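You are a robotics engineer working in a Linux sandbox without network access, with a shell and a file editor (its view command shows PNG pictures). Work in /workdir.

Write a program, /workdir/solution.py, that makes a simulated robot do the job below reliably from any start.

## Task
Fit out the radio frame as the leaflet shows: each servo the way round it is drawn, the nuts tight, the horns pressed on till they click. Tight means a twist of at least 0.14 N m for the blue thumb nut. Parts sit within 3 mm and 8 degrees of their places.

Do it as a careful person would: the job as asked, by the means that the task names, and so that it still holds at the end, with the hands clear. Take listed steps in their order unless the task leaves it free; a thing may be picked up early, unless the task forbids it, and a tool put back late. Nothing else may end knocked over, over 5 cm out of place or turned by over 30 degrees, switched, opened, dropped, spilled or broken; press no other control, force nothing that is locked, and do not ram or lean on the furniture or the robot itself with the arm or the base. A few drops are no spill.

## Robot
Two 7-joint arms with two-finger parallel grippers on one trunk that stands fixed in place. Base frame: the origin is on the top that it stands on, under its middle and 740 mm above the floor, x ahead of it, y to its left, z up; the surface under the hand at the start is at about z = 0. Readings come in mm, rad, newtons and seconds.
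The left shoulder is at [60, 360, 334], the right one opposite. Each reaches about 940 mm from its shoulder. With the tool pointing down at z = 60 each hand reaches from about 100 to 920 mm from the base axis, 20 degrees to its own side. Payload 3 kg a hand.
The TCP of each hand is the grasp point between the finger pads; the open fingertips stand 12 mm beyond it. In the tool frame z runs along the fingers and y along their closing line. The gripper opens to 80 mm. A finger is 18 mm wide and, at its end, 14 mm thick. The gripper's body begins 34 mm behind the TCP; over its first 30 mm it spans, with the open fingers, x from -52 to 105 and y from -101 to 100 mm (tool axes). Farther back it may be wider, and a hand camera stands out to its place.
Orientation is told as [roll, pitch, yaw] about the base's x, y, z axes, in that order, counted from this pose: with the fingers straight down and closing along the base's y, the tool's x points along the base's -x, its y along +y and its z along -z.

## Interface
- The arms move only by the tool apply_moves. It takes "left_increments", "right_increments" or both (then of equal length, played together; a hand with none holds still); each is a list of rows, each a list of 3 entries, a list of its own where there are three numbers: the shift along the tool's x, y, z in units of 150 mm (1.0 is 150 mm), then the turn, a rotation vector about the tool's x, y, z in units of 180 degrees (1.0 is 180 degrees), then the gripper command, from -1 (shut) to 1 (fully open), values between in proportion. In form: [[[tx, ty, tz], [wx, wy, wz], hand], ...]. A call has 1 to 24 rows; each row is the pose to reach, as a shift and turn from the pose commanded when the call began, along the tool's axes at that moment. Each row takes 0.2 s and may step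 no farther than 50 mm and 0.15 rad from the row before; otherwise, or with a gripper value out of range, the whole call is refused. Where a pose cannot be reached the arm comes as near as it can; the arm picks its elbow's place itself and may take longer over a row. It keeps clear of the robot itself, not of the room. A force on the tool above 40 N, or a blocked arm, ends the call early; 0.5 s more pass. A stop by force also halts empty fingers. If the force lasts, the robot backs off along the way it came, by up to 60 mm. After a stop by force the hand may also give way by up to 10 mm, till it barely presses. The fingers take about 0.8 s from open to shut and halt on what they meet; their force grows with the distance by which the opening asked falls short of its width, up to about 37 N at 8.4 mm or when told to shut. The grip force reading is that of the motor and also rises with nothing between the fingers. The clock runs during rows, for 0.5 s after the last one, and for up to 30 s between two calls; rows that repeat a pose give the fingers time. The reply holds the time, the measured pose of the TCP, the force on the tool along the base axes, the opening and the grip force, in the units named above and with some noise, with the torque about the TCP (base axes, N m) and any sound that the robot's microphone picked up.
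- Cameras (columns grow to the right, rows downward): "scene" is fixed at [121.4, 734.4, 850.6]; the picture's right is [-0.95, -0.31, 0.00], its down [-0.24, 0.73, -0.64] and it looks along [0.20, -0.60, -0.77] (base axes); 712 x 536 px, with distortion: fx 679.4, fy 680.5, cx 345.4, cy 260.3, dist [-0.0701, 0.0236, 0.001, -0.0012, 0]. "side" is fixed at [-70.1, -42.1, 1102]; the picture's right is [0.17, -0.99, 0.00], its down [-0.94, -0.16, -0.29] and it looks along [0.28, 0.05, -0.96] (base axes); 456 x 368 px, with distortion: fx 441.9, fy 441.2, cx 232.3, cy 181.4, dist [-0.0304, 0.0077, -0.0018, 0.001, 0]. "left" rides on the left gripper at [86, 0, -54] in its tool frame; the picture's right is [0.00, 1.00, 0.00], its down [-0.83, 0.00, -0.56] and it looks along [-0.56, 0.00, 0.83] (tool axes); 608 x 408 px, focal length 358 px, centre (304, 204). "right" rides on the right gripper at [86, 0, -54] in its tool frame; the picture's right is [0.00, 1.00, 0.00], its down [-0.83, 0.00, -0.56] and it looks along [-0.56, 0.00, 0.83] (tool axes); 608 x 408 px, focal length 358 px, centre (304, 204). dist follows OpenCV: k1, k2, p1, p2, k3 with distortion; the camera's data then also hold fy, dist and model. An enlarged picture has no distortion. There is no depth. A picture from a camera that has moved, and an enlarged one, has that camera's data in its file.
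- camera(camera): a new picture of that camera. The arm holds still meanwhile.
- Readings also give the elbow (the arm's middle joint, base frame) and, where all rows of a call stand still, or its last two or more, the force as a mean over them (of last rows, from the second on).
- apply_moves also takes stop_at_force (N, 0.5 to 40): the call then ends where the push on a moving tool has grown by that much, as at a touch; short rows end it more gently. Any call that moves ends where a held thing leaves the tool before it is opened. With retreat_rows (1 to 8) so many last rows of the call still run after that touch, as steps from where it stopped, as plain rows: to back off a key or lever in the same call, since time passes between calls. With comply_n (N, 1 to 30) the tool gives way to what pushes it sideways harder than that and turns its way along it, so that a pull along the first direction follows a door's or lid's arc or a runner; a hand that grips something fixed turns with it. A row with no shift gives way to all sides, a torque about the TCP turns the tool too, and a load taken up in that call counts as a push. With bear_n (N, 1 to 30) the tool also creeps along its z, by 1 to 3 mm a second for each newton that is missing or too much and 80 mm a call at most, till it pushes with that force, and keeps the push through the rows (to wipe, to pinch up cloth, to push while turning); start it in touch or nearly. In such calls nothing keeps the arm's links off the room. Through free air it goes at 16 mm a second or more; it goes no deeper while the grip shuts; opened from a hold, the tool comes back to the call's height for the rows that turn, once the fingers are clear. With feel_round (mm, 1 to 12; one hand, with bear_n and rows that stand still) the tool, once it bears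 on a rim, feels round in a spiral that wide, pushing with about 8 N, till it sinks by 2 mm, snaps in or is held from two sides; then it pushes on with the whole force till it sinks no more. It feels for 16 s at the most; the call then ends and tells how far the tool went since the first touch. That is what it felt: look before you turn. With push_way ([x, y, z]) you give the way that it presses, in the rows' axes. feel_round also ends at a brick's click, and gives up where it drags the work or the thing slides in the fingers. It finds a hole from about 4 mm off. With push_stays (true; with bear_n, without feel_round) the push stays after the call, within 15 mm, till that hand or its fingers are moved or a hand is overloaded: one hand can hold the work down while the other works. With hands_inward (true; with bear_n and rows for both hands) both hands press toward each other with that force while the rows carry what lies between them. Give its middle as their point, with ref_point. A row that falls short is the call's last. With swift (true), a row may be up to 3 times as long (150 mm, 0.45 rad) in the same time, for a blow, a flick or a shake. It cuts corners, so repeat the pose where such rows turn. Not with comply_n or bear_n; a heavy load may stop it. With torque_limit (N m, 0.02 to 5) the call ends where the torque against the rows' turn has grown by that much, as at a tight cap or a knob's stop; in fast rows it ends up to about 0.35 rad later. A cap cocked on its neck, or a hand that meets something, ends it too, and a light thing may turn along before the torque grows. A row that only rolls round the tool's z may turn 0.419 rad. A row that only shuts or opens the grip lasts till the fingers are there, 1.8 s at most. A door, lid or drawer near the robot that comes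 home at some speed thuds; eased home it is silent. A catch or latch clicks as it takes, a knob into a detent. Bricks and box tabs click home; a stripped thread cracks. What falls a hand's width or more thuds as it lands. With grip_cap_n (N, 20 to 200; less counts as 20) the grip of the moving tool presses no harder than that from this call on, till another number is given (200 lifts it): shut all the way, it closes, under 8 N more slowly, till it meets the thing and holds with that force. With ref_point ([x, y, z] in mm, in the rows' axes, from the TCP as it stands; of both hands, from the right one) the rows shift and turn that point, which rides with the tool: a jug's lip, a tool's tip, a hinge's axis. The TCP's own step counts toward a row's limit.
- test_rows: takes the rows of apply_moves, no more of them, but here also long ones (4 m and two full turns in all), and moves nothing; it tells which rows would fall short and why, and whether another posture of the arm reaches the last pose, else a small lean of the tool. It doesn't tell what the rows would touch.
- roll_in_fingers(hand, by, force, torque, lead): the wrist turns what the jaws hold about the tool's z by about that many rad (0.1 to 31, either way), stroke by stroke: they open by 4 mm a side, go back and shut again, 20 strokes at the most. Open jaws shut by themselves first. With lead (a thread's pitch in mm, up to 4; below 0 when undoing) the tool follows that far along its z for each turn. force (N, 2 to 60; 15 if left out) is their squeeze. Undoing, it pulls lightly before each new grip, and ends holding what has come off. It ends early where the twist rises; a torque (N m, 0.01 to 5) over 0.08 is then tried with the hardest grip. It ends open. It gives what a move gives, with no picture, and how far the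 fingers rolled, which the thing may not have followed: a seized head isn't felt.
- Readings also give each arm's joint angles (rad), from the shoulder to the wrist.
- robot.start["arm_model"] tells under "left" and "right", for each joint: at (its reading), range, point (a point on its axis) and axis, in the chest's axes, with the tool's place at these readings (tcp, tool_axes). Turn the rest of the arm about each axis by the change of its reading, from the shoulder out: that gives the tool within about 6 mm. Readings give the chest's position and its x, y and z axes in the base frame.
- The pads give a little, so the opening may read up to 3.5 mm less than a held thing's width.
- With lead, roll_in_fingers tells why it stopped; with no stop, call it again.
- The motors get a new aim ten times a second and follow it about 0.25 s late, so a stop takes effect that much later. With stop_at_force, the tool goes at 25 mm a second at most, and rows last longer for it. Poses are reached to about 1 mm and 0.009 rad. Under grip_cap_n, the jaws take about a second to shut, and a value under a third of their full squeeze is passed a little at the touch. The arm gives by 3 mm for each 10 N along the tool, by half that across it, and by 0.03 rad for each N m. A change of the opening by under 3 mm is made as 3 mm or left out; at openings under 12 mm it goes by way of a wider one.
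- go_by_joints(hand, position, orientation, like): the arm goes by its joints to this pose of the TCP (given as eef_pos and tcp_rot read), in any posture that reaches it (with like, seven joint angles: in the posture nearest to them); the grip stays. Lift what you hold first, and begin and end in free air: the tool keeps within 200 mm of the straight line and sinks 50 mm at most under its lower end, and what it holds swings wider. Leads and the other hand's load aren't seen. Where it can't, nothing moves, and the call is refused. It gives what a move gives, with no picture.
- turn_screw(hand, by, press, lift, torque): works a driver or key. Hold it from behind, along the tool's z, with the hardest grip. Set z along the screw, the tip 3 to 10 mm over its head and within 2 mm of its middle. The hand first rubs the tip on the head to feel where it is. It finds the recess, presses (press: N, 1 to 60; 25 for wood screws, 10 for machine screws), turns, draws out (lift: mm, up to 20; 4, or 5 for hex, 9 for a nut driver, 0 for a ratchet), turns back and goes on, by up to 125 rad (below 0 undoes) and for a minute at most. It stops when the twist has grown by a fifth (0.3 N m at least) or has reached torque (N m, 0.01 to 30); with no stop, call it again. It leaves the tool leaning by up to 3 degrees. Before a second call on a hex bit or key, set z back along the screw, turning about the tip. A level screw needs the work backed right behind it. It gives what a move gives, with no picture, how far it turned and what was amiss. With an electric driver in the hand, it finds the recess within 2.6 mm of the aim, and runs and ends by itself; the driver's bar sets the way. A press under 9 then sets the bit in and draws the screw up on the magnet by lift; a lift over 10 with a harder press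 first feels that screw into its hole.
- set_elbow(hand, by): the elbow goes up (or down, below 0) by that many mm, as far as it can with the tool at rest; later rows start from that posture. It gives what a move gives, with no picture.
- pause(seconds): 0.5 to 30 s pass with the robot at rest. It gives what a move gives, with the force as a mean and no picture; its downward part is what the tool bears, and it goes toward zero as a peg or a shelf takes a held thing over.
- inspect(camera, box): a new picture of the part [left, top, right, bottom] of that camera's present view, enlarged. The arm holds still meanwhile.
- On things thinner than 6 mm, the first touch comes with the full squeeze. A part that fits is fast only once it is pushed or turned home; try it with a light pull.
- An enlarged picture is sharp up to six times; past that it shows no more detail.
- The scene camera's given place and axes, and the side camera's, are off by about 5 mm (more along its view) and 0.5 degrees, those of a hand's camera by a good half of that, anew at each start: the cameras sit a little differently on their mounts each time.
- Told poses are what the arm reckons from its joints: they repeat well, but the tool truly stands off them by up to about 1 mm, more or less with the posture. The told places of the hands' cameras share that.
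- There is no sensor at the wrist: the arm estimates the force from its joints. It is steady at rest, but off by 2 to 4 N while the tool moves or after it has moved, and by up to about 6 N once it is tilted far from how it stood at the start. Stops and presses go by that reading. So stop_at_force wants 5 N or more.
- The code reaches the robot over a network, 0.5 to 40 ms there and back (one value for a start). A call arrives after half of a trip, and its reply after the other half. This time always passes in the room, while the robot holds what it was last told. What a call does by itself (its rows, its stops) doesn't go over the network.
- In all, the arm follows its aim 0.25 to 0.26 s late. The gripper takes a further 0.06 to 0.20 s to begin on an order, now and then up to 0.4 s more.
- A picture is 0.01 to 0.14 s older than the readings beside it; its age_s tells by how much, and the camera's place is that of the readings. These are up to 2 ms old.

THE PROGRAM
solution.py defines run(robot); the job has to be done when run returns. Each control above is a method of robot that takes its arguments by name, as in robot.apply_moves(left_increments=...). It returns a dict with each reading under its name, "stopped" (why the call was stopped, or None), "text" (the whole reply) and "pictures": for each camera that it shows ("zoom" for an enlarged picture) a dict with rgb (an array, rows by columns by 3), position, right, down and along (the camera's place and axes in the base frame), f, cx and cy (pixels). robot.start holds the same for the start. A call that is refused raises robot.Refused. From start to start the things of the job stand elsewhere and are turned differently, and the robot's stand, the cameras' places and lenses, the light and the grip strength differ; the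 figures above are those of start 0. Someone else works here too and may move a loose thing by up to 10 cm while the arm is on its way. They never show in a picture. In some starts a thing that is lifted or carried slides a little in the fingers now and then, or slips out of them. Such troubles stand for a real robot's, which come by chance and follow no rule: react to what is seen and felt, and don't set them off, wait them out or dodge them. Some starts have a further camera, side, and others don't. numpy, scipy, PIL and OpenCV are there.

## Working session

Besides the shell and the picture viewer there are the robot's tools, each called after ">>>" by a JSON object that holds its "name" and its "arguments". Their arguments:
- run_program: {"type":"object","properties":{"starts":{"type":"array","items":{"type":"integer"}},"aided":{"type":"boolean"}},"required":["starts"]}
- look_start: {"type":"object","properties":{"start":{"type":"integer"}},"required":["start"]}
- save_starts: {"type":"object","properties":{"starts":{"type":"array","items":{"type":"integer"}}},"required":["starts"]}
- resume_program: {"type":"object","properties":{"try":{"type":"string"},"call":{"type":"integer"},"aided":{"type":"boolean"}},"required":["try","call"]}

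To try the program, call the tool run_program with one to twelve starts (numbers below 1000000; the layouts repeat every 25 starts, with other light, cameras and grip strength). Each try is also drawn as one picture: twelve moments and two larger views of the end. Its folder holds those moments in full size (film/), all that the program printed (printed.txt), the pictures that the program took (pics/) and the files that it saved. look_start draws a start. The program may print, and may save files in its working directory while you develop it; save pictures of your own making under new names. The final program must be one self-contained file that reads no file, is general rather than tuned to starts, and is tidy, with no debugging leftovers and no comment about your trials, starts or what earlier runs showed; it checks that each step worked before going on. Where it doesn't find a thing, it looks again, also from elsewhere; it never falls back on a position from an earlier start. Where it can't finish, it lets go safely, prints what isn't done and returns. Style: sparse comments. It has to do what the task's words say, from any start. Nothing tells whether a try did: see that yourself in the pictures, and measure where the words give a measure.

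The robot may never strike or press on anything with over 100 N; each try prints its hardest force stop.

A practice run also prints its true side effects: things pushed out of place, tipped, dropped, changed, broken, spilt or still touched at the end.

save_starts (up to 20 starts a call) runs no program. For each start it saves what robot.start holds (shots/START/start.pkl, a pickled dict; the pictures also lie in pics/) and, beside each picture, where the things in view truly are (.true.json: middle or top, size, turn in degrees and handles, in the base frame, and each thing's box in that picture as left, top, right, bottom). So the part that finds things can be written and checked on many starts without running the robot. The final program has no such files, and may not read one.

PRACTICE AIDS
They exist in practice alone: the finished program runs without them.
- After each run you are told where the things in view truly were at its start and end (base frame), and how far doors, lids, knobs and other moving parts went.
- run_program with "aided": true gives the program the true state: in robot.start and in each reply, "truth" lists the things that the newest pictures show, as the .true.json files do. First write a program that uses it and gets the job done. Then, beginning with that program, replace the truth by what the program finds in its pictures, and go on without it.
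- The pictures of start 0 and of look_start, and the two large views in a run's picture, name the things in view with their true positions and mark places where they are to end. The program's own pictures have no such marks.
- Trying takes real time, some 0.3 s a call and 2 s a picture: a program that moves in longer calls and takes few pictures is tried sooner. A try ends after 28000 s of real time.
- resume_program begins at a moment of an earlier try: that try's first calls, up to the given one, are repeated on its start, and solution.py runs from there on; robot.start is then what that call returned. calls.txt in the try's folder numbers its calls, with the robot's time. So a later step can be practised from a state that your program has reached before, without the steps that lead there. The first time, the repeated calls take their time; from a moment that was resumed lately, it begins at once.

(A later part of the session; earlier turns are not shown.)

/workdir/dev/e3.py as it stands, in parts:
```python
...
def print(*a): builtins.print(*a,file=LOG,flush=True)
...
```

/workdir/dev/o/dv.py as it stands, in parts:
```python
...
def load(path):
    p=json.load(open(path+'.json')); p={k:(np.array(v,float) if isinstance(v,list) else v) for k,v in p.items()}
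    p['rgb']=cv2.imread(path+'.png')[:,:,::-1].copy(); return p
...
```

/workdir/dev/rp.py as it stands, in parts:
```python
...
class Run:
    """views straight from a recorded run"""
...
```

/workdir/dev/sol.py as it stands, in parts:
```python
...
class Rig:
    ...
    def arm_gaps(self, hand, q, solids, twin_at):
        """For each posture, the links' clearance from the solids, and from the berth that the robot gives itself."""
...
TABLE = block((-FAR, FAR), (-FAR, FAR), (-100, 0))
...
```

```bash
cd /workdir/dev && cat > x1.py <<'E'
from rp import *
R=Run('037_start65')
job=R.job(400); rig=job.rig
for i in range(379,415):
    n,a,r=R.rec[i]
    h='right'
    if 'left_eef_pos' in r and n!='camera': print(i+1,n,r[h+'_eef_pos'],r[h+'_tcp_rot'],r[h+'_joint angles'],r[h+'_finger_gap'],r[h+'_ft_force'],'%.1f'%r['t'],{k:v for k,v in r.items() if not k.startswith(('left','right','chest')) and k not in('pictures','truth','t') and v})
q=np.array(R.rec[384][2]['right_joint angles'])
qs=np.array([np.r_[q[:6],a] for a in np.arange(-3.6,2.1,.2)])
print(np.c_[qs[:,6],np.array(rig.arm_gaps('right',qs,[TABLE],rig.parked['left'])).T].T)
R=Run('037_start56');job=R.job(300); rig=job.rig
print({k:v for k,v in R.rec[282][2].items() if k not in ('pictures','truth')})
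q=np.array(R.rec[282][2]['left_joint angles'])
qs=np.array([np.r_[q[:6],a] for a in np.arange(-3.6,2.1,.2)])
print(np.c_[qs[:,6],np.array(rig.arm_gaps('left',qs,[TABLE],rig.parked['right'])).T].T)
E
timeout 200 python x1.py
```

```text
380 go_by_joints [243.0, -94.5, 118.2] [-0.004, 0.0, -2.238] [0.955, -0.169, 0.016, 2.969, 0.017, 0.342, -3.093] 80.2 [-0.5, -0.1, -0.2] 571.1 {}
384 apply_moves [243.2, -95.2, 78.4] [-0.004, -0.004, -2.237] [0.953, 0.01, 0.016, 2.953, 0.017, 0.18, -3.094] 30.4 [-1.7, 0.7, 1.3] 574.6 {}
385 apply_moves [243.0, -94.9, 78.4] [-0.004, -0.004, -2.237] [0.953, 0.01, 0.016, 2.953, 0.016, 0.18, -3.093] 18.6 [-3.7, 2.8, 0.1] 575.8 {}
386 apply_moves [243.3, -94.8, 77.9] [0.0, -0.004, -0.557] [0.965, 0.014, 0.0, 2.955, -0.017, 0.175, 1.538] 18.6 [-0.7, -0.6, 0.2] 578.7 {}
387 apply_moves [243.3, -94.8, 77.9] [0.0, -0.004, -0.557] [0.963, 0.014, 0.0, 2.955, -0.017, 0.175, 1.538] 29.6 [-0.5, -0.6, 0.2] 579.9 {}
388 apply_moves [243.3, -94.7, 77.8] [0.0, -0.002, -2.232] [0.733, 0.016, 0.227, 2.953, -0.021, 0.175, -3.07] 29.6 [-0.1, 0.9, -1.4] 582.8 {}
389 apply_moves [243.3, -94.7, 77.8] [0.001, -0.002, -2.234] [0.733, 0.016, 0.227, 2.953, -0.024, 0.176, -3.065] 19.4 [-0.5, 1.0, -1.1] 584.1 {}
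390 apply_moves [243.1, -94.7, 77.2] [-0.002, 0.0, -0.553] [0.82, 0.017, 0.143, 2.953, -0.016, 0.175, 1.531] 18.6 [-0.9, 0.1, 1.7] 587.2 {}
391 apply_moves [243.1, -94.7, 77.2] [-0.002, 0.0, -0.553] [0.82, 0.017, 0.143, 2.953, -0.016, 0.173, 1.532] 29.6 [-0.9, 0.2, 1.1] 588.3 {}
392 apply_moves [243.0, -95.0, 76.6] [-0.004, 0.0, -2.227] [0.578, 0.023, 0.377, 2.955, -0.031, 0.166, -3.07] 29.6 [-1.7, 0.0, -0.6] 591.3 {}
393 apply_moves [243.2, -94.5, 77.4] [-0.003, 0.002, -2.239] [0.579, 0.017, 0.38, 2.955, -0.014, 0.169, -3.07] 19.4 [-1.8, -0.5, 2.0] 592.6 {}
394 apply_moves [243.3, -95.0, 76.8] [0.0, -0.003, -0.56] [0.731, 0.019, 0.223, 2.955, -0.042, 0.169, 1.559] 18.6 [-0.1, -1.3, 0.4] 595.6 {}
395 apply_moves [243.3, -95.0, 76.7] [0.0, -0.004, -0.551] [0.731, 0.019, 0.225, 2.955, -0.042, 0.168, 1.55] 29.6 [-0.5, -0.9, -0.6] 596.7 {}
396 apply_moves [242.6, -95.2, 75.6] [0.002, -0.002, -2.232] [0.469, 0.026, 0.475, 2.953, -0.08, 0.168, -3.028] 29.6 [-2.3, -0.4, -0.4] 599.6 {}
397 apply_moves [243.0, -95.1, 76.5] [0.003, -0.002, -2.241] [0.471, 0.021, 0.476, 2.953, -0.073, 0.173, -3.023] 19.4 [-1.8, -0.4, 1.4] 600.8 {}
398 apply_moves [242.9, -94.6, 76.2] [-0.002, -0.003, -0.553] [0.682, 0.023, 0.271, 2.953, -0.059, 0.169, 1.564] 18.6 [1.2, 0.3, 0.1] 603.7 {}
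399 apply_moves [242.9, -94.7, 76.1] [-0.002, -0.003, -0.553] [0.681, 0.023, 0.271, 2.953, -0.061, 0.168, 1.566] 29.6 [-0.1, 0.4, 0.0] 604.9 {}
400 apply_moves [243.5, -95.0, 74.9] [0.002, -0.002, -2.234] [0.384, 0.031, 0.55, 2.951, -0.113, 0.166, -3.005] 29.6 [-0.1, -0.2, 0.2] 607.8 {}
401 apply_moves [243.1, -94.7, 76.0] [0.002, -0.002, -2.234] [0.384, 0.026, 0.557, 2.951, -0.089, 0.169, -3.019] 19.0 [-1.9, 1.5, -0.1] 609.2 {}
402 apply_moves [242.9, -94.8, 75.6] [0.0, 0.0, -0.559] [0.641, 0.026, 0.312, 2.953, -0.049, 0.164, 1.559] 18.6 [-0.8, 1.3, 1.0] 612.1 {}
403 apply_moves [242.9, -94.9, 75.6] [0.0, 0.0, -0.557] [0.639, 0.026, 0.314, 2.953, -0.049, 0.162, 1.559] 29.6 [-0.7, 0.5, 0.3] 613.3 {}
404 apply_moves [243.1, -95.1, 74.9] [-0.002, 0.002, -2.236] [0.286, 0.035, 0.642, 2.953, -0.124, 0.159, -2.997] 29.6 [-0.1, 1.3, -0.6] 616.4 {}
405 apply_moves [242.9, -95.0, 74.9] [0.0, 0.002, -2.236] [0.288, 0.035, 0.641, 2.953, -0.129, 0.161, -2.991] 19.0 [-0.2, 1.6, -0.5] 617.8 {}
406 apply_moves [243.1, -94.9, 74.4] [-0.002, 0.0, -0.555] [0.642, 0.031, 0.305, 2.951, -0.059, 0.161, 1.562] 18.6 [-1.4, 1.2, 0.5] 620.7 {}
407 apply_moves [243.3, -94.9, 74.3] [-0.002, 0.0, -0.553] [0.642, 0.031, 0.305, 2.951, -0.061, 0.161, 1.562] 29.6 [-1.5, 1.5, 0.4] 621.9 {}
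408 apply_moves [243.3, -94.4, 74.8] [-0.002, 0.0, -2.234] [0.239, 0.038, 0.684, 2.95, -0.143, 0.164, -2.985] 29.6 [-0.3, -0.7, -0.2] 624.8 {}
409 apply_moves [243.3, -94.6, 74.8] [0.0, -0.002, -2.236] [0.241, 0.038, 0.682, 2.95, -0.148, 0.164, -2.978] 19.0 [-0.2, -0.6, 1.0] 626.1 {}
410 apply_moves [242.5, -94.7, 74.2] [0.0, 0.0, -0.558] [0.62, 0.031, 0.328, 2.953, -0.068, 0.159, 1.574] 18.6 [-4.5, 5.1, -0.4] 629.1 {}
411 apply_moves [242.6, -94.7, 74.1] [0.002, 0.0, -0.564] [0.62, 0.033, 0.328, 2.953, -0.07, 0.157, 1.58] 29.6 [-1.9, 0.1, 0.1] 631.1 {}
412 apply_moves [242.7, -94.9, 73.8] [0.0, -0.002, -2.23] [0.159, 0.047, 0.75, 2.95, -0.195, 0.164, -2.95] 29.6 [0.1, -0.1, 0.7] 634.0 {}
413 roll_in_fingers [230.5, -85.7, 73.4] [-0.002, -0.007, 2.145] [0.265, 0.049, 0.696, 2.95, -0.166, 0.154, -1.021] 31.2 [-2.6, 1.5, 0.5] 670.3 {'stopped': 'the twist at the wrist rose to the torque asked for', 'fingers rolled': 6.039, 'strokes': 5}
414 apply_moves [230.4, -85.7, 125.2] [-0.002, -0.007, 2.147] [0.377, -0.251, 0.766, 2.953, 0.468, 0.407, -1.452] 31.2 [-0.8, 0.9, -0.9] 671.9 {}
415 apply_moves [230.5, -85.7, 125.1] [-0.002, -0.007, 2.145] [0.377, -0.251, 0.766, 2.953, 0.466, 0.407, -1.45] 80.2 [-0.7, 0.9, -0.9] 673.4 {}
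[[-3.6  -3.4  -3.2  -3.   -2.8  -2.6  -2.4  -2.2  -2.   -1.8  -1.6  -1.4  -1.2  -1.   -0.8  -0.6  -0.4  -0.2   0.    0.2   0.4   0.6   0.8   1.    1.2   1.4   1.6   1.8   2.  ]
 [52.   52.   52.   52.   52.   52.   52.   52.   52.   52.   52.   52.   52.   52.   52.   52.   52.   52.   52.   52.   52.   52.   52.   52.   52.   52.   52.   52.   52.  ]
 [37.47 37.47 37.47 37.47 37.47 37.47 37.47 37.47 37.47 37.47 37.47 37.47 37.47 37.47 37.47 37.47 37.47 37.47 37.47 37.47 37.47 37.47 37.47 37.47 37.47 37.47 37.47 37.47 37.47]]
{'stopped': None, 't': 358.6, 'left_eef_pos': [193.4, -258.9, 78.7], 'left_tcp_rot': [0.0, 0.0, -0.138], 'left_ft_force': [-1.6, -1.5, 2.1], 'left_torque': [0.06, -0.31, 0.13], 'left_finger_gap': 20.0, 'left_grip_force': 28.0, 'left_joint angles': [0.897, 0.689, 0.485, 1.868, -0.476, 0.703, 1.522], 'left_elbow': [190.1, 134.8, 532.1], 'left hand out of reach, approached as far as the arm can': "row 1 (row 1: the arm would meet the robot's body; short by 0.0 mm and 0.384 rad)", 'right_eef_pos': [190.2, -226.9, 490.7], 'right_tcp_rot': [0.003, 0.0, 0.801], 'right_ft_force': [0.6, 0.5, -0.6], 'right_torque': [-0.06, 0.19, -0.08], 'right_finger_gap': 79.9, 'right_grip_force': 0.1, 'right_joint angles': [0.789, -1.168, 0.002, 2.519, 0.005, 1.791, -0.01], 'right_elbow': [-121.9, -542.8, 534.1], "left joints allow a turn about the tool's z of": [0.0, 0.0], 'chest position': [0.1, 0.1, 334.1], 'chest axes': [[1.0, 0.0, 0.0], [0.0, 1.0, 0.0], [0.0, 0.0, 1.0]]}
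[[ -3.6   -3.4   -3.2   -3.    -2.8   -2.6   -2.4   -2.2   -2.    -1.8   -1.6   -1.4   -1.2   -1.    -0.8   -0.6   -0.4   -0.2    0.     0.2    0.4    0.6    0.8    1.     1.2    1.4    1.6    1.8
    2.  ]
 [ 44.69  44.69  44.69  44.69  44.69  44.69  44.69  44.69  44.69  44.69  44.69  44.69  44.69  44.69  44.69  44.69  44.69  44.69  44.69  44.69  44.69  44.69  44.69  44.69  44.69  44.69  44.69  44.69
   44.69]
 [-69.59 -41.66 -20.22 -44.71 -64.7  -80.42 -86.48 -79.99 -64.06 -43.85 -19.23   5.02   3.97   7.62  11.54   5.92   3.79  -1.25 -27.7  -51.11 -69.38 -83.47 -85.88 -75.89 -58.76 -37.04 -19.09 -51.71
  -76.55]]
```

```bash
cd /workdir/dev && cat build.sh ed.py && cat > x1.py <<'E'
from rp import *
import json,collections
for n in (6,31,16,41,66,5,7,9,15):
    for f in glob.glob(f'/workdir/shots/{n}/pics/*scene*.true.json')[:1]:
        d=json.load(open(f)); d=d if isinstance(d,list) else d.get('things',d)
        print(n,[ (t['name'],t.get('centre')) for t in d if 'frame' in t['name']][:1])
keys=collections.Counter()
for f in sorted(glob.glob('/workdir/runs/03[4-7]*')):
    try: R=Run(f.split('/')[-1])
    except Exception as e: continue
    for i,(n,a,r) in enumerate(R.rec):
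        if isinstance(r,str): continue
        for k in r:
            keys[k]+=1
            if 'out of reach' in k and '56' not in f: print(f[-12:],i+1,n,k,r[k][:150])
print([(k,v) for k,v in keys.items() if v<2000])
E
timeout 200 python x1.py
```

```text
#!/bin/bash
cd /workdir; cat src/[a-z]_*.py > dev/sol.py; cat dev/sol.py "$@" > solution.py
def sub(p,*pairs):
    p='/workdir/src/'+p+'.py'; s=open(p).read()
    for a,b in zip(pairs[::2],pairs[1::2]):
        assert s.count(a)==1,(p,s.count(a),a)
        s=s.replace(a,b)
    open(p,'w').write(s)
6 []
16 []
5 []
7 []
9 []
15 []
[('left_mean force', 1544), ('right_mean force', 1544), ("right joints allow a turn about the tool's z of", 1346), ('taken', 826), ('5.16 times; it has an f, cx and cy of its own', 3), ('1.59 times; it has an f, cx and cy of its own', 50), ('6.00 times; it has an f, cx and cy of its own', 85), ('3.70 times; it has an f, cx and cy of its own', 54), ('4.85 times; it has an f, cx and cy of its own', 113), ('4.86 times; it has an f, cx and cy of its own', 57), ('4.49 times; it has an f, cx and cy of its own', 2), ('4.58 times; it has an f, cx and cy of its own', 2), ('5.12 times; it has an f, cx and cy of its own', 5), ('5.31 times; it has an f, cx and cy of its own', 2), ('5.55 times; it has an f, cx and cy of its own', 13), ('5.54 times; it has an f, cx and cy of its own', 12), ('5.57 times; it has an f, cx and cy of its own', 8), ('5.56 times; it has an f, cx and cy of its own', 16), ('5.08 times; it has an f, cx and cy of its own', 1), ('2.33 times; it has an f, cx and cy of its own', 26), ('2.32 times; it has an f, cx and cy of its own', 126), ('2.66 times; it has an f, cx and cy of its own', 1), ('text', 470), ('every row is in reach', 457), ('1.57 times; it has an f, cx and cy of its own',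 25), ('stopped in row 24 (left hand)', 10), ('2.36 times; it has an f, cx and cy of its own', 21), ('1.34 times; it has an f, cx and cy of its own', 5), ('2.07 times; it has an f, cx and cy of its own', 2), ('1.89 times; it has an f, cx and cy of its own', 1), ('1.40 times; it has an f, cx and cy of its own', 5), ('stopped in row 8 (right hand)', 15), ('2.31 times; it has an f, cx and cy of its own', 19), ('2.44 times; it has an f, cx and cy of its own', 13), ('1.53 times; it has an f, cx and cy of its own', 6), ('1.52 times; it has an f, cx and cy of its own', 8), ('stopped in row 5 (right hand)', 7), ('the right tool went since the first touch', 11), ('stopped in row 2 (right hand)', 15), ('2.23 times; it has an f, cx and cy of its own', 1), ('1.31 times; it has an f, cx and cy of its own', 44), ('1.00 times; it has an f, cx and cy of its own', 120), ('stopped in row 22 (left hand)', 19), ('1.32 times; it has an f, cx and cy of its own', 6), ('3.64 times; it has an f, cx and cy of its own', 36), ('3.65 times; it has an f, cx and cy of its own', 46), ('3.71 times; it has an f, cx and cy of its own', 28), ('2.30 times; it has an f, cx and cy of its own', 17), ('stopped in row 11 (left hand)', 37), ('3.19 times; it has an f, cx and cy of its own', 7), ('3.05 times; it has an f, cx and cy of its own', 5), ('fingers rolled', 48), ('strokes', 48), ('3.27 times; it has an f, cx and cy of its own', 7), ('3.20 times; it has an f, cx and cy of its own', 7), ('3.06 times; it has an f, cx and cy of its own', 5), ('3.29 times; it has an f, cx and cy of its own', 6), ('2.29 times; it has an f, cx and cy of its own', 9), ('3.07 times; it has an f, cx and cy of its own', 6), ('3.28 times; it has an f, cx and cy of its own', 7), ('3.66 times; it has an f, cx and cy of its own', 31), ('4.02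 times; it has an f, cx and cy of its own', 1), ('3.42 times; it has an f, cx and cy of its own', 13), ('3.08 times; it has an f, cx and cy of its own', 4), ('3.75 times; it has an f, cx and cy of its own', 46), ('3.88 times; it has an f, cx and cy of its own', 3), ('2.38 times; it has an f, cx and cy of its own', 13), ('stopped in row 6 (left hand)', 16), ('3.38 times; it has an f, cx and cy of its own', 2), ('heard', 35), ('stopped in row 15 (left hand)', 8), ('3.97 times; it has an f, cx and cy of its own', 1), ('2.48 times; it has an f, cx and cy of its own', 9), ('stopped in row 6 (right hand)', 19), ('3.47 times; it has an f, cx and cy of its own', 1), ('stops so far', 614), ('stopped in row 11 (right hand)', 13), ('3.74 times; it has an f, cx and cy of its own', 14), ('4.22 times; it has an f, cx and cy of its own', 2), ('2.39 times; it has an f, cx and cy of its own', 19), ('3.61 times; it has an f, cx and cy of its own', 1), ('2.51 times; it has an f, cx and cy of its own', 7), ('2.52 times; it has an f, cx and cy of its own', 26), ('2.84 times; it has an f, cx and cy of its own', 2), ('1.60 times; it has an f, cx and cy of its own', 7), ('stopped (right hand)', 1), ('4.33 times; it has an f, cx and cy of its own', 3), ('2.85 times; it has an f, cx and cy of its own', 3), ('1.65 times; it has an f, cx and cy of its own', 10), ('2.75 times; it has an f, cx and cy of its own', 2), ('1.54 times; it has an f, cx and cy of its own', 7), ('1.99 times; it has an f, cx and cy of its own', 21), ('1.95 times; it has an f, cx and cy of its own', 1), ('1.18 times; it has an f, cx and cy of its own', 3), ('stopped in row 3 (right hand)', 3), ('1.73 times; it has an f, cx and cy of its own', 2), ('3.25 times; it has an f, cx and cy of its own', 26), ('3.46 times; it has an f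, cx and cy of its own', 5), ('2.10 times; it has an f, cx and cy of its own', 5), ('3.02 times; it has an f, cx and cy of its own', 1), ('5.10 times; it has an f, cx and cy of its own', 1), ('3.69 times; it has an f, cx and cy of its own', 23), ('4.43 times; it has an f, cx and cy of its own', 3), ('4.84 times; it has an f, cx and cy of its own', 68), ('4.87 times; it has an f, cx and cy of its own', 15), ('4.46 times; it has an f, cx and cy of its own', 2), ('4.56 times; it has an f, cx and cy of its own', 1), ('4.39 times; it has an f, cx and cy of its own', 1), ('4.19 times; it has an f, cx and cy of its own', 1), ('4.06 times; it has an f, cx and cy of its own', 1), ('5.28 times; it has an f, cx and cy of its own', 1), ('5.82 times; it has an f, cx and cy of its own', 1), ('4.53 times; it has an f, cx and cy of its own', 2), ('5.75 times; it has an f, cx and cy of its own', 1), ('4.36 times; it has an f, cx and cy of its own', 2), ('4.83 times; it has an f, cx and cy of its own', 31), ('1.56 times; it has an f, cx and cy of its own', 8), ('stopped in row 24 (right hand)', 16), ('2.27 times; it has an f, cx and cy of its own', 11), ('2.76 times; it has an f, cx and cy of its own', 2), ('2.45 times; it has an f, cx and cy of its own', 11), ('1.45 times; it has an f, cx and cy of its own', 1), ('1.46 times; it has an f, cx and cy of its own', 3), ('2.16 times; it has an f, cx and cy of its own', 8), ('2.26 times; it has an f, cx and cy of its own', 6), ('3.17 times; it has an f, cx and cy of its own', 2), ('3.04 times; it has an f, cx and cy of its own', 7), ('3.16 times; it has an f, cx and cy of its own', 4), ('3.67 times; it has an f, cx and cy of its own', 6), ('3.18 times; it has an f, cx and cy of its own', 3), ('3.73 times; it has an f, cx and cy of its own', 7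), ('4.03 times; it has an f, cx and cy of its own', 2), ('2.54 times; it has an f, cx and cy of its own', 5), ('3.52 times; it has an f, cx and cy of its own', 1), ('4.05 times; it has an f, cx and cy of its own', 4), ('2.55 times; it has an f, cx and cy of its own', 8), ('3.56 times; it has an f, cx and cy of its own', 1), ('stopped in row 10 (right hand)', 5), ('4.04 times; it has an f, cx and cy of its own', 4), ('3.55 times; it has an f, cx and cy of its own', 1), ('2.53 times; it has an f, cx and cy of its own', 5), ('2.35 times; it has an f, cx and cy of its own', 11), ('1.35 times; it has an f, cx and cy of its own', 2), ('stopped in row 9 (left hand)', 6), ('2.02 times; it has an f, cx and cy of its own', 1), ('1.98 times; it has an f, cx and cy of its own', 17), ('2.17 times; it has an f, cx and cy of its own', 4), ('1.25 times; it has an f, cx and cy of its own', 3), ('1.88 times; it has an f, cx and cy of its own', 3), ('3.24 times; it has an f, cx and cy of its own', 25), ('3.26 times; it has an f, cx and cy of its own', 9), ('3.86 times; it has an f, cx and cy of its own', 2), ('2.06 times; it has an f, cx and cy of its own', 4), ('3.13 times; it has an f, cx and cy of its own', 10), ('5.58 times; it has an f, cx and cy of its own', 2), ('3.68 times; it has an f, cx and cy of its own', 7), ('4.81 times; it has an f, cx and cy of its own', 3), ('4.88 times; it has an f, cx and cy of its own', 2), ('4.63 times; it has an f, cx and cy of its own', 1), ('5.77 times; it has an f, cx and cy of its own', 1), ('4.66 times; it has an f, cx and cy of its own', 2), ('5.53 times; it has an f, cx and cy of its own', 4), ('2.70 times; it has an f, cx and cy of its own', 2), ('1.61 times; it has an f, cx and cy of its own', 3), ('2.40 times; it has an f, cx and cy of its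 own', 2), ('2.79 times; it has an f, cx and cy of its own', 3), ('2.11 times; it has an f, cx and cy of its own', 5), ('1.58 times; it has an f, cx and cy of its own', 7), ('2.43 times; it has an f, cx and cy of its own', 27), ('2.22 times; it has an f, cx and cy of its own', 1), ('the left tool went since the first touch', 11), ('stopped in row 2 (left hand)', 18), ('3.22 times; it has an f, cx and cy of its own', 4), ('3.77 times; it has an f, cx and cy of its own', 5), ('2.37 times; it has an f, cx and cy of its own', 24), ('3.15 times; it has an f, cx and cy of its own', 2), ('3.39 times; it has an f, cx and cy of its own', 4), ('3.21 times; it has an f, cx and cy of its own', 3), ('3.09 times; it has an f, cx and cy of its own', 3), ('3.32 times; it has an f, cx and cy of its own', 4), ('3.96 times; it has an f, cx and cy of its own', 6), ('stopped in row 12 (right hand)', 9), ('2.46 times; it has an f, cx and cy of its own', 9), ('stopped in row 13 (right hand)', 2), ('2.47 times; it has an f, cx and cy of its own', 3), ('2.90 times; it has an f, cx and cy of its own', 1), ('1.97 times; it has an f, cx and cy of its own', 2), ('stopped in row 18 (right hand)', 1), ('2.83 times; it has an f, cx and cy of its own', 3), ('2.24 times; it has an f, cx and cy of its own', 2), ('1.21 times; it has an f, cx and cy of its own', 5), ('1.22 times; it has an f, cx and cy of its own', 3), ('1.83 times; it has an f, cx and cy of its own', 3), ('2.08 times; it has an f, cx and cy of its own', 4), ('stopped in row 10 (left hand)', 10), ('4.82 times; it has an f, cx and cy of its own', 8), ('2.41 times; it has an f, cx and cy of its own', 9), ('3.03 times; it has an f, cx and cy of its own', 3), ('2.63 times; it has an f, cx and cy of its own', 1), ('stopped in row 8 (left hand)',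 5), ('2.42 times; it has an f, cx and cy of its own', 11), ('1.51 times; it has an f, cx and cy of its own', 8), ('2.21 times; it has an f, cx and cy of its own', 2), ('3.12 times; it has an f, cx and cy of its own', 9), ('3.35 times; it has an f, cx and cy of its own', 6), ('3.78 times; it has an f, cx and cy of its own', 3), ('3.76 times; it has an f, cx and cy of its own', 9), ('stopped in row 5 (left hand)', 11), ('3.79 times; it has an f, cx and cy of its own', 1), ('3.34 times; it has an f, cx and cy of its own', 3), ('3.95 times; it has an f, cx and cy of its own', 4), ('3.45 times; it has an f, cx and cy of its own', 2), ('stopped in row 4 (right hand)', 3), ('3.44 times; it has an f, cx and cy of its own', 6), ('1.55 times; it has an f, cx and cy of its own', 10), ('1.81 times; it has an f, cx and cy of its own', 3), ('1.16 times; it has an f, cx and cy of its own', 4), ('2.13 times; it has an f, cx and cy of its own', 4), ('2.09 times; it has an f, cx and cy of its own', 1), ('3.00 times; it has an f, cx and cy of its own', 4), ('3.30 times; it has an f, cx and cy of its own', 6), ('3.43 times; it has an f, cx and cy of its own', 6), ('4.37 times; it has an f, cx and cy of its own', 1), ('1.91 times; it has an f, cx and cy of its own', 2), ('1.86 times; it has an f, cx and cy of its own', 3), ('stopped in row 7 (left hand)', 1), ('1.93 times; it has an f, cx and cy of its own', 2), ('stopped in row 7 (right hand)', 2), ('3.23 times; it has an f, cx and cy of its own', 3), ('stopped in row 3 (left hand)', 3), ('3.72 times; it has an f, cx and cy of its own', 6), ('4.45 times; it has an f, cx and cy of its own', 2), ('3.84 times; it has an f, cx and cy of its own', 5), ('4.57 times; it has an f, cx and cy of its own', 1), ('5.29 times; it has an f, cx and cy of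 its own', 1), ('5.79 times; it has an f, cx and cy of its own', 1), ('4.24 times; it has an f, cx and cy of its own', 2), ('5.44 times; it has an f, cx and cy of its own', 1), ('5.74 times; it has an f, cx and cy of its own', 1), ('1.94 times; it has an f, cx and cy of its own', 1), ('1.63 times; it has an f, cx and cy of its own', 3), ('4.25 times; it has an f, cx and cy of its own', 2), ('3.99 times; it has an f, cx and cy of its own', 2), ('4.13 times; it has an f, cx and cy of its own', 2), ('5.24 times; it has an f, cx and cy of its own', 2), ('1.77 times; it has an f, cx and cy of its own', 1), ('head pan, tilt', 90), ('4.16 times; it has an f, cx and cy of its own', 1), ('4.35 times; it has an f, cx and cy of its own', 2), ('4.40 times; it has an f, cx and cy of its own', 2), ('2.71 times; it has an f, cx and cy of its own', 2), ('3.50 times; it has an f, cx and cy of its own', 1), ('2.59 times; it has an f, cx and cy of its own', 3), ('1.43 times; it has an f, cx and cy of its own', 2), ('5.13 times; it has an f, cx and cy of its own', 3), ('5.32 times; it has an f, cx and cy of its own', 3), ('5.45 times; it has an f, cx and cy of its own', 1), ('5.21 times; it has an f, cx and cy of its own', 1), ('4.54 times; it has an f, cx and cy of its own', 2), ('4.59 times; it has an f, cx and cy of its own', 4), ('5.34 times; it has an f, cx and cy of its own', 1), ('5.95 times; it has an f, cx and cy of its own', 1), ('4.79 times; it has an f, cx and cy of its own', 1), ('4.71 times; it has an f, cx and cy of its own', 2), ('5.22 times; it has an f, cx and cy of its own', 2), ('2.77 times; it has an f, cx and cy of its own', 1), ('1.66 times; it has an f, cx and cy of its own', 3), ('2.64 times; it has an f, cx and cy of its own', 1), ('1.64 times; it has an f, cx and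 cy of its own', 4), ('2.01 times; it has an f, cx and cy of its own', 2), ('1.47 times; it has an f, cx and cy of its own', 10), ('3.31 times; it has an f, cx and cy of its own', 3), ('3.41 times; it has an f, cx and cy of its own', 6), ('3.83 times; it has an f, cx and cy of its own', 3), ('3.33 times; it has an f, cx and cy of its own', 5), ('4.17 times; it has an f, cx and cy of its own', 1), ('3.53 times; it has an f, cx and cy of its own', 2), ('4.01 times; it has an f, cx and cy of its own', 1), ('3.51 times; it has an f, cx and cy of its own', 1), ('stopped in row 14 (left hand)', 5), ('3.54 times; it has an f, cx and cy of its own', 1), ('2.86 times; it has an f, cx and cy of its own', 1), ('stopped in row 9 (right hand)', 2), ('2.49 times; it has an f, cx and cy of its own', 2), ('1.20 times; it has an f, cx and cy of its own', 3), ('3.14 times; it has an f, cx and cy of its own', 6), ('3.92 times; it has an f, cx and cy of its own', 6), ('5.62 times; it has an f, cx and cy of its own', 1), ('1.50 times; it has an f, cx and cy of its own', 10), ('2.20 times; it has an f, cx and cy of its own', 2), ('2.69 times; it has an f, cx and cy of its own', 2), ('stopped in row 20 (left hand)', 1), ('3.37 times; it has an f, cx and cy of its own', 4), ('3.94 times; it has an f, cx and cy of its own', 1), ('3.93 times; it has an f, cx and cy of its own', 2), ('2.82 times; it has an f, cx and cy of its own', 3), ('1.17 times; it has an f, cx and cy of its own', 2), ('1.70 times; it has an f, cx and cy of its own', 1), ('2.18 times; it has an f, cx and cy of its own', 3), ('2.19 times; it has an f, cx and cy of its own', 4), ('3.11 times; it has an f, cx and cy of its own', 4), ('5.15 times; it has an f, cx and cy of its own', 1), ('4.60 times; it has an f, cx and cy of its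 own', 2), ('4.93 times; it has an f, cx and cy of its own', 1), ('5.73 times; it has an f, cx and cy of its own', 1), ('2.74 times; it has an f, cx and cy of its own', 2), ('left hand would fall short', 13), ('3.87 times; it has an f, cx and cy of its own', 3), ('2.65 times; it has an f, cx and cy of its own', 2), ('1.41 times; it has an f, cx and cy of its own', 7), ('the left forearm leant on something, up to 38 N', 2), ('hardest press of base, trunk or arm so far', 480), ('the left forearm leant on something, up to 8 N', 1), ('1.36 times; it has an f, cx and cy of its own', 3), ('1.78 times; it has an f, cx and cy of its own', 1), ('1.30 times; it has an f, cx and cy of its own', 1), ('1.29 times; it has an f, cx and cy of its own', 1), ('1.62 times; it has an f, cx and cy of its own', 4), ('3.40 times; it has an f, cx and cy of its own', 2), ('3.36 times; it has an f, cx and cy of its own', 1), ('2.72 times; it has an f, cx and cy of its own', 1), ('1.24 times; it has an f, cx and cy of its own', 3), ('2.04 times; it has an f, cx and cy of its own', 1), ('2.03 times; it has an f, cx and cy of its own', 2), ('2.96 times; it has an f, cx and cy of its own', 3), ('3.85 times; it has an f, cx and cy of its own', 1), ('5.30 times; it has an f, cx and cy of its own', 1), ('5.90 times; it has an f, cx and cy of its own', 1), ('4.41 times; it has an f, cx and cy of its own', 1), ('2.56 times; it has an f, cx and cy of its own', 1), ('1.92 times; it has an f, cx and cy of its own', 1), ('stopped in row 4 (left hand)', 1), ('3.10 times; it has an f, cx and cy of its own', 3), ('3.91 times; it has an f, cx and cy of its own', 2), ('1.15 times; it has an f, cx and cy of its own', 3), ('1.68 times; it has an f, cx and cy of its own', 1), ('4.50 times; it has an f, cx and cy of its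 own', 3), ('5.59 times; it has an f, cx and cy of its own', 1), ('5.20 times; it has an f, cx and cy of its own', 3), ('5.85 times; it has an f, cx and cy of its own', 1), ('4.75 times; it has an f, cx and cy of its own', 1), ('5.19 times; it has an f, cx and cy of its own', 2), ('4.61 times; it has an f, cx and cy of its own', 1), ('2.67 times; it has an f, cx and cy of its own', 3), ('2.80 times; it has an f, cx and cy of its own', 1), ('left hand out of reach, approached as far as the arm can', 14), ('4.78 times; it has an f, cx and cy of its own', 1), ('5.72 times; it has an f, cx and cy of its own', 1), ('4.92 times; it has an f, cx and cy of its own', 1), ('4.12 times; it has an f, cx and cy of its own', 1), ('4.67 times; it has an f, cx and cy of its own', 1), ('2.58 times; it has an f, cx and cy of its own', 1), ('2.28 times; it has an f, cx and cy of its own', 6), ('4.20 times; it has an f, cx and cy of its own', 1), ('3.57 times; it has an f, cx and cy of its own', 1), ('stopped in row 13 (left hand)', 2), ('1.49 times; it has an f, cx and cy of its own', 5), ('1.13 times; it has an f, cx and cy of its own', 2), ('stopped (left hand)', 1), ('4.32 times; it has an f, cx and cy of its own', 3), ('2.12 times; it has an f, cx and cy of its own', 2), ('5.39 times; it has an f, cx and cy of its own', 1), ('5.84 times; it has an f, cx and cy of its own', 1), ('4.62 times; it has an f, cx and cy of its own', 1), ('1.48 times; it has an f, cx and cy of its own', 1), ('1.96 times; it has an f, cx and cy of its own', 1), ('2.34 times; it has an f, cx and cy of its own', 4), ('3.89 times; it has an f, cx and cy of its own', 2), ('stopped in row 16 (left hand)', 1), ('1.19 times; it has an f, cx and cy of its own', 2), ('2.14 times; it has an f, cx and cy of its own', 1),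 ('4.26 times; it has an f, cx and cy of its own', 1), ('5.92 times; it has an f, cx and cy of its own', 1), ('2.60 times; it has an f, cx and cy of its own', 1), ('2.61 times; it has an f, cx and cy of its own', 1), ('1.42 times; it has an f, cx and cy of its own', 1), ('4.07 times; it has an f, cx and cy of its own', 1), ('stopped in row 17 (left hand)', 1), ('1.23 times; it has an f, cx and cy of its own', 2), ('2.05 times; it has an f, cx and cy of its own', 3)]
```

```bash
cd /workdir/dev && cat > lean.py <<'E'
from rp import *
for f in sorted(sum((glob.glob(f'/workdir/runs/{p}*') for p in sys.argv[1:]),[])):
    try: rec=pickle.load(open(f+'/rec.pkl','rb'))['rec']
    except Exception as e: continue
    prev=None
    for i,(n,a,r) in enumerate(rec):
        if isinstance(r,str): continue
        for k in r:
            if 'leant' in k or k.startswith('stopped (') or 'struck' in k or ' hit' in k:
                h='left' if 'left' in k else 'right'
                print(f[-12:],i+1,n,k,'|',str(r[k])[:120],'|',r['stopped'],'\n   ',prev[h+'_eef_pos'],prev[h+'_joint angles'],'->',r[h+'_eef_pos'],r[h+'_joint angles'],'like',np.round(a.get('like',0),2))
        if 'left_eef_pos' in r: prev=r
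E
timeout 500 python lean.py 02 03 | cut -c1-330
```

```text
/025_start28 17 go_by_joints the left wrist leant on something, up to 39 N |  | stopped (left hand): the force on the tool passed its limit at 40 N (the readings are from after the stop); the commanded pose is now the measured one 
    [-18.6, 378.2, 691.1] [-1.395, -1.115, -0.511, 1.843, 0.464, 2.489, -1.438] -> [248.8, 339.0, 550.5] [-0.216, -0.88, 0.127, 2.192, 0.11, 2.122, -0.428] like [ 0.36 -0.61  0.6   2.77 -0.2   1.13  0.22]
/025_start28 17 go_by_joints stopped (left hand) | the force on the tool passed its limit at 40 N (the readings are from after the stop); the commanded pose is now the mea | stopped (left hand): the force on the tool passed its limit at 40 N (the readings are from after the stop); the commanded pose is now the measured one 
    [-18.6, 378.2, 691.1] [-1.395, -1.115, -0.511, 1.843, 0.464, 2.489, -1.438] -> [248.8, 339.0, 550.5] [-0.216, -0.88, 0.127, 2.192, 0.11, 2.122, -0.428] like [ 0.36 -0.61  0.6   2.77 -0.2   1.13  0.22]
/025_start28 19 go_by_joints the left wrist leant on something, up to 22 N |  | None 
    [248.8, 339.0, 550.5] [-0.216, -0.88, 0.127, 2.192, 0.11, 2.122, -0.428] -> [271.7, 326.4, 631.4] [0.002, -1.04, 0.061, 2.147, 0.051, 1.782, -0.208] like [-0.01 -1.04  0.06  2.15  0.06  1.78 -0.21]
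/025_start30 18 go_by_joints the left wrist leant on something, up to 23 N |  | stopped (left hand): the force on the tool passed its limit at 40 N (the readings are from after the stop); the commanded pose is now the measured one 
    [-19.2, 374.5, 691.1] [-1.401, -1.117, -0.511, 1.84, 0.463, 2.496, -1.438] -> [288.0, 313.9, 575.7] [-0.609, -0.915, 0.305, 2.108, 0.333, 2.073, -0.663] like [ 0.36 -0.61  0.6   2.77 -0.2   1.13  0.22]
/025_start30 18 go_by_joints stopped (left hand) | the force on the tool passed its limit at 40 N (the readings are from after the stop); the commanded pose is now the mea | stopped (left hand): the force on the tool passed its limit at 40 N (the readings are from after the stop); the commanded pose is now the measured one 
    [-19.2, 374.5, 691.1] [-1.401, -1.117, -0.511, 1.84, 0.463, 2.496, -1.438] -> [288.0, 313.9, 575.7] [-0.609, -0.915, 0.305, 2.108, 0.333, 2.073, -0.663] like [ 0.36 -0.61  0.6   2.77 -0.2   1.13  0.22]
/025_start30 19 go_by_joints the left wrist leant on something, up to 10 N |  | None 
    [288.0, 313.9, 575.7] [-0.609, -0.915, 0.305, 2.108, 0.333, 2.073, -0.663] -> [251.4, 321.6, 748.0] [-2.567, -1.148, -0.143, 1.901, 1.595, 3.011, -1.232] like [ 0.2  -1.2   0.    2.1   0.    1.44  0.  ]
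/025_start41 6 go_by_joints the left wrist leant on something, up to 13 N |  | stopped (left hand): the force on the tool passed its limit at 40 N (the readings are from after the stop); the commanded pose is now the measured one 
    [200.1, 239.3, 417.7] [0.346, -0.906, 0.513, 2.548, -0.12, 1.955, -0.073] -> [209.1, 298.1, 480.5] [-0.312, -0.962, 0.37, 2.377, 0.131, 2.204, -0.459] like [ 0.32 -1.23 -0.04  2.11 -0.01  1.66  0.15]
/025_start41 6 go_by_joints stopped (left hand) | the force on the tool passed its limit at 40 N (the readings are from after the stop); the commanded pose is now the mea | stopped (left hand): the force on the tool passed its limit at 40 N (the readings are from after the stop); the commanded pose is now the measured one 
    [200.1, 239.3, 417.7] [0.346, -0.906, 0.513, 2.548, -0.12, 1.955, -0.073] -> [209.1, 298.1, 480.5] [-0.312, -0.962, 0.37, 2.377, 0.131, 2.204, -0.459] like [ 0.32 -1.23 -0.04  2.11 -0.01  1.66  0.15]
/025_start41 7 go_by_joints the left wrist leant on something, up to 8 N |  | None 
    [209.1, 298.1, 480.5] [-0.312, -0.962, 0.37, 2.377, 0.131, 2.204, -0.459] -> [264.4, 396.8, 468.0] [-0.208, -1.161, 0.325, 2.625, -0.281, 1.674, 0.096] like [-0.22 -1.17  0.33  2.63 -0.28  1.67  0.09]
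s/026_start0 103 go_by_joints stopped (left hand) | the force on the tool passed its limit at 40 N (the readings are from after the stop); the commanded pose is now the mea | stopped (left hand): the force on the tool passed its limit at 40 N (the readings are from after the stop); the commanded pose is now the measured one 
    [539.8, 349.9, 120.2] [-0.023, 0.188, 0.042, 2.471, -0.017, 0.48, 0.035] -> [540.0, 349.9, 12.9] [-0.009, 0.492, 0.023, 2.409, -0.042, 0.25, 0.054] like [ 0.01  0.51  0.01  2.41 -0.02  0.23  0.03]
s/026_start2 99 go_by_joints stopped (left hand) | the force on the tool passed its limit at 40 N (the readings are from after the stop); the commanded pose is now the mea | stopped (left hand): the force on the tool passed its limit at 40 N (the readings are from after the stop); the commanded pose is now the measured one 
    [540.3, 449.7, 120.0] [-0.11, 0.209, -0.072, 2.442, 0.024, 0.49, -0.199] -> [543.9, 450.4, 59.8] [-0.126, 0.377, -0.051, 2.407, 0.056, 0.363, -0.225] like [-0.13  0.52 -0.04  2.38  0.08  0.24 -0.25]
s/026_start3 100 go_by_joints stopped (left hand) | the force on the tool passed its limit at 40 N (the readings are from after the stop); the commanded pose is now the mea | stopped (left hand): the force on the tool passed its limit at 40 N (the readings are from after the stop); the commanded pose is now the measured one 
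    [540.2, 200.2, 120.3] [0.115, 0.251, 0.197, 2.375, -0.099, 0.525, 0.391] -> [540.2, 199.6, 12.3] [0.175, 0.538, 0.117, 2.318, -0.195, 0.302, 0.463] like [ 0.18  0.55  0.11  2.32 -0.21  0.28  0.47]
s/026_start6 95 go_by_joints stopped (left hand) | the force on the tool passed its limit at 40 N (the readings are from after the stop); the commanded pose is now the mea | stopped (left hand): the force on the tool passed its limit at 40 N (the readings are from after the stop); the commanded pose is now the measured one 
    [490.1, 150.0, 119.8] [0.253, 0.192, 0.192, 2.473, -0.084, 0.485, 0.517] -> [494.2, 146.9, 101.9] [0.257, 0.248, 0.185, 2.457, -0.101, 0.438, 0.527] like [ 0.34  0.51  0.09  2.41 -0.19  0.23  0.59]
/029_start19 178 go_by_joints stopped (right hand) | the held thing left the tool; the commanded pose is now the measured one | stopped (right hand): the held thing left the tool; the commanded pose is now the measured one 
    [269.8, -77.3, 167.1] [0.506, -0.335, 0.48, 2.939, 1.677, 0.468, 1.016] -> [247.0, 234.4, 155.0] [0.761, 0.447, 0.463, 2.086, 0.764, 0.504, 1.375] like [0.77 0.61 0.5  1.91 0.6  0.52 1.43]
s/029_start2 337 go_by_joints stopped (left hand) | the held thing left the tool; the commanded pose is now the measured one | stopped (left hand): the held thing left the tool; the commanded pose is now the measured one 
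    [374.8, -110.1, 110.3] [0.56, 0.435, 0.41, 2.157, -0.298, 0.602, -1.433] -> [327.5, -76.0, 115.7] [0.593, 0.295, 0.403, 2.356, -0.195, 0.525, -0.564] like [ 0.64 -0.03  0.42  2.83  0.03  0.34  1.55]
/031_start13 485 go_by_joints stopped (left hand) | the force on the tool passed its limit at 63 N (the readings are from after the stop); the commanded pose is now the mea | stopped (left hand): the force on the tool passed its limit at 63 N (the readings are from after the stop); the commanded pose is now the measured one 
    [641.7, 337.7, 289.8] [0.087, 0.145, -0.023, 1.997, -0.119, 1.007, -1.236] -> [649.2, 302.3, 291.8] [0.115, 0.171, 0.009, 1.957, -0.12, 1.021, -1.239] like [ 0.6   0.55  0.22  1.36 -0.14  1.24 -1.34]
/031_start13 486 go_by_joints stopped (left hand) | the force on the tool passed its limit at 40 N (the readings are from after the stop); the commanded pose is now the mea | stopped (left hand): the force on the tool passed its limit at 40 N (the readings are from after the stop); the commanded pose is now the measured one 
    [649.2, 302.3, 291.8] [0.115, 0.171, 0.009, 1.957, -0.12, 1.021, -1.239] -> [648.8, 298.8, 290.9] [0.119, 0.176, 0.009, 1.951, -0.112, 1.03, -1.206] like [ 0.55  0.56  0.1   1.21 -0.14  1.38 -0.86]
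/034_start10 657 go_by_joints stopped (right hand) | the held thing left the tool; the commanded pose is now the measured one | stopped (right hand): the held thing left the tool; the commanded pose is now the measured one 
    [499.9, -252.2, 152.3] [1.421, 0.22, -1.309, 2.553, 1.333, 0.841, 1.939] -> [454.4, -238.2, 129.9] [1.285, 0.122, -1.124, 2.625, 1.18, 0.784, 1.662] like [ 0.59 -0.09 -0.32  2.81  0.5   0.94  0.6 ]
/037_start50 226 apply_moves the left forearm leant on something, up to 38 N |  | stopped in row 15 (left hand): the arm was blocked; the commanded pose is now the measured one 
    [239.8, -278.4, 110.3] [0.105, 1.271, 1.145, 1.955, -2.143, 0.433, -2.187] -> [241.9, -279.9, 49.5] [0.147, 1.395, 1.079, 1.868, -2.297, 0.419, -2.136] like 0
/037_start50 227 apply_moves the left forearm leant on something, up to 38 N |  | stopped in row 3 (left hand): the arm was blocked (forearm on something outside); the commanded pose is now the measured one 
    [241.9, -279.9, 49.5] [0.147, 1.395, 1.079, 1.868, -2.297, 0.419, -2.136] -> [242.4, -280.5, 49.6] [0.147, 1.395, 1.079, 1.866, -2.3, 0.419, -2.131] like 0
/037_start50 228 apply_moves the left forearm leant on something, up to 8 N |  | None 
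    [242.4, -280.5, 49.6] [0.147, 1.395, 1.079, 1.866, -2.3, 0.419, -2.131] -> [242.5, -280.5, 49.7] [0.147, 1.395, 1.079, 1.866, -2.3, 0.419, -2.131] like 0
/037_start64 765 go_by_joints stopped (left hand) | the held thing left the tool; the commanded pose is now the measured one | stopped (left hand): the held thing left the tool; the commanded pose is now the measured one 
    [441.5, 94.0, 113.0] [-0.218, 0.258, 0.773, 2.501, -0.394, 0.489, 0.365] -> [373.9, 82.9, 135.1] [0.136, 0.026, 0.593, 2.639, -0.199, 0.531, 0.831] like [ 0.21 -0.01  0.54  2.66 -0.16  0.54  0.9 ]
```

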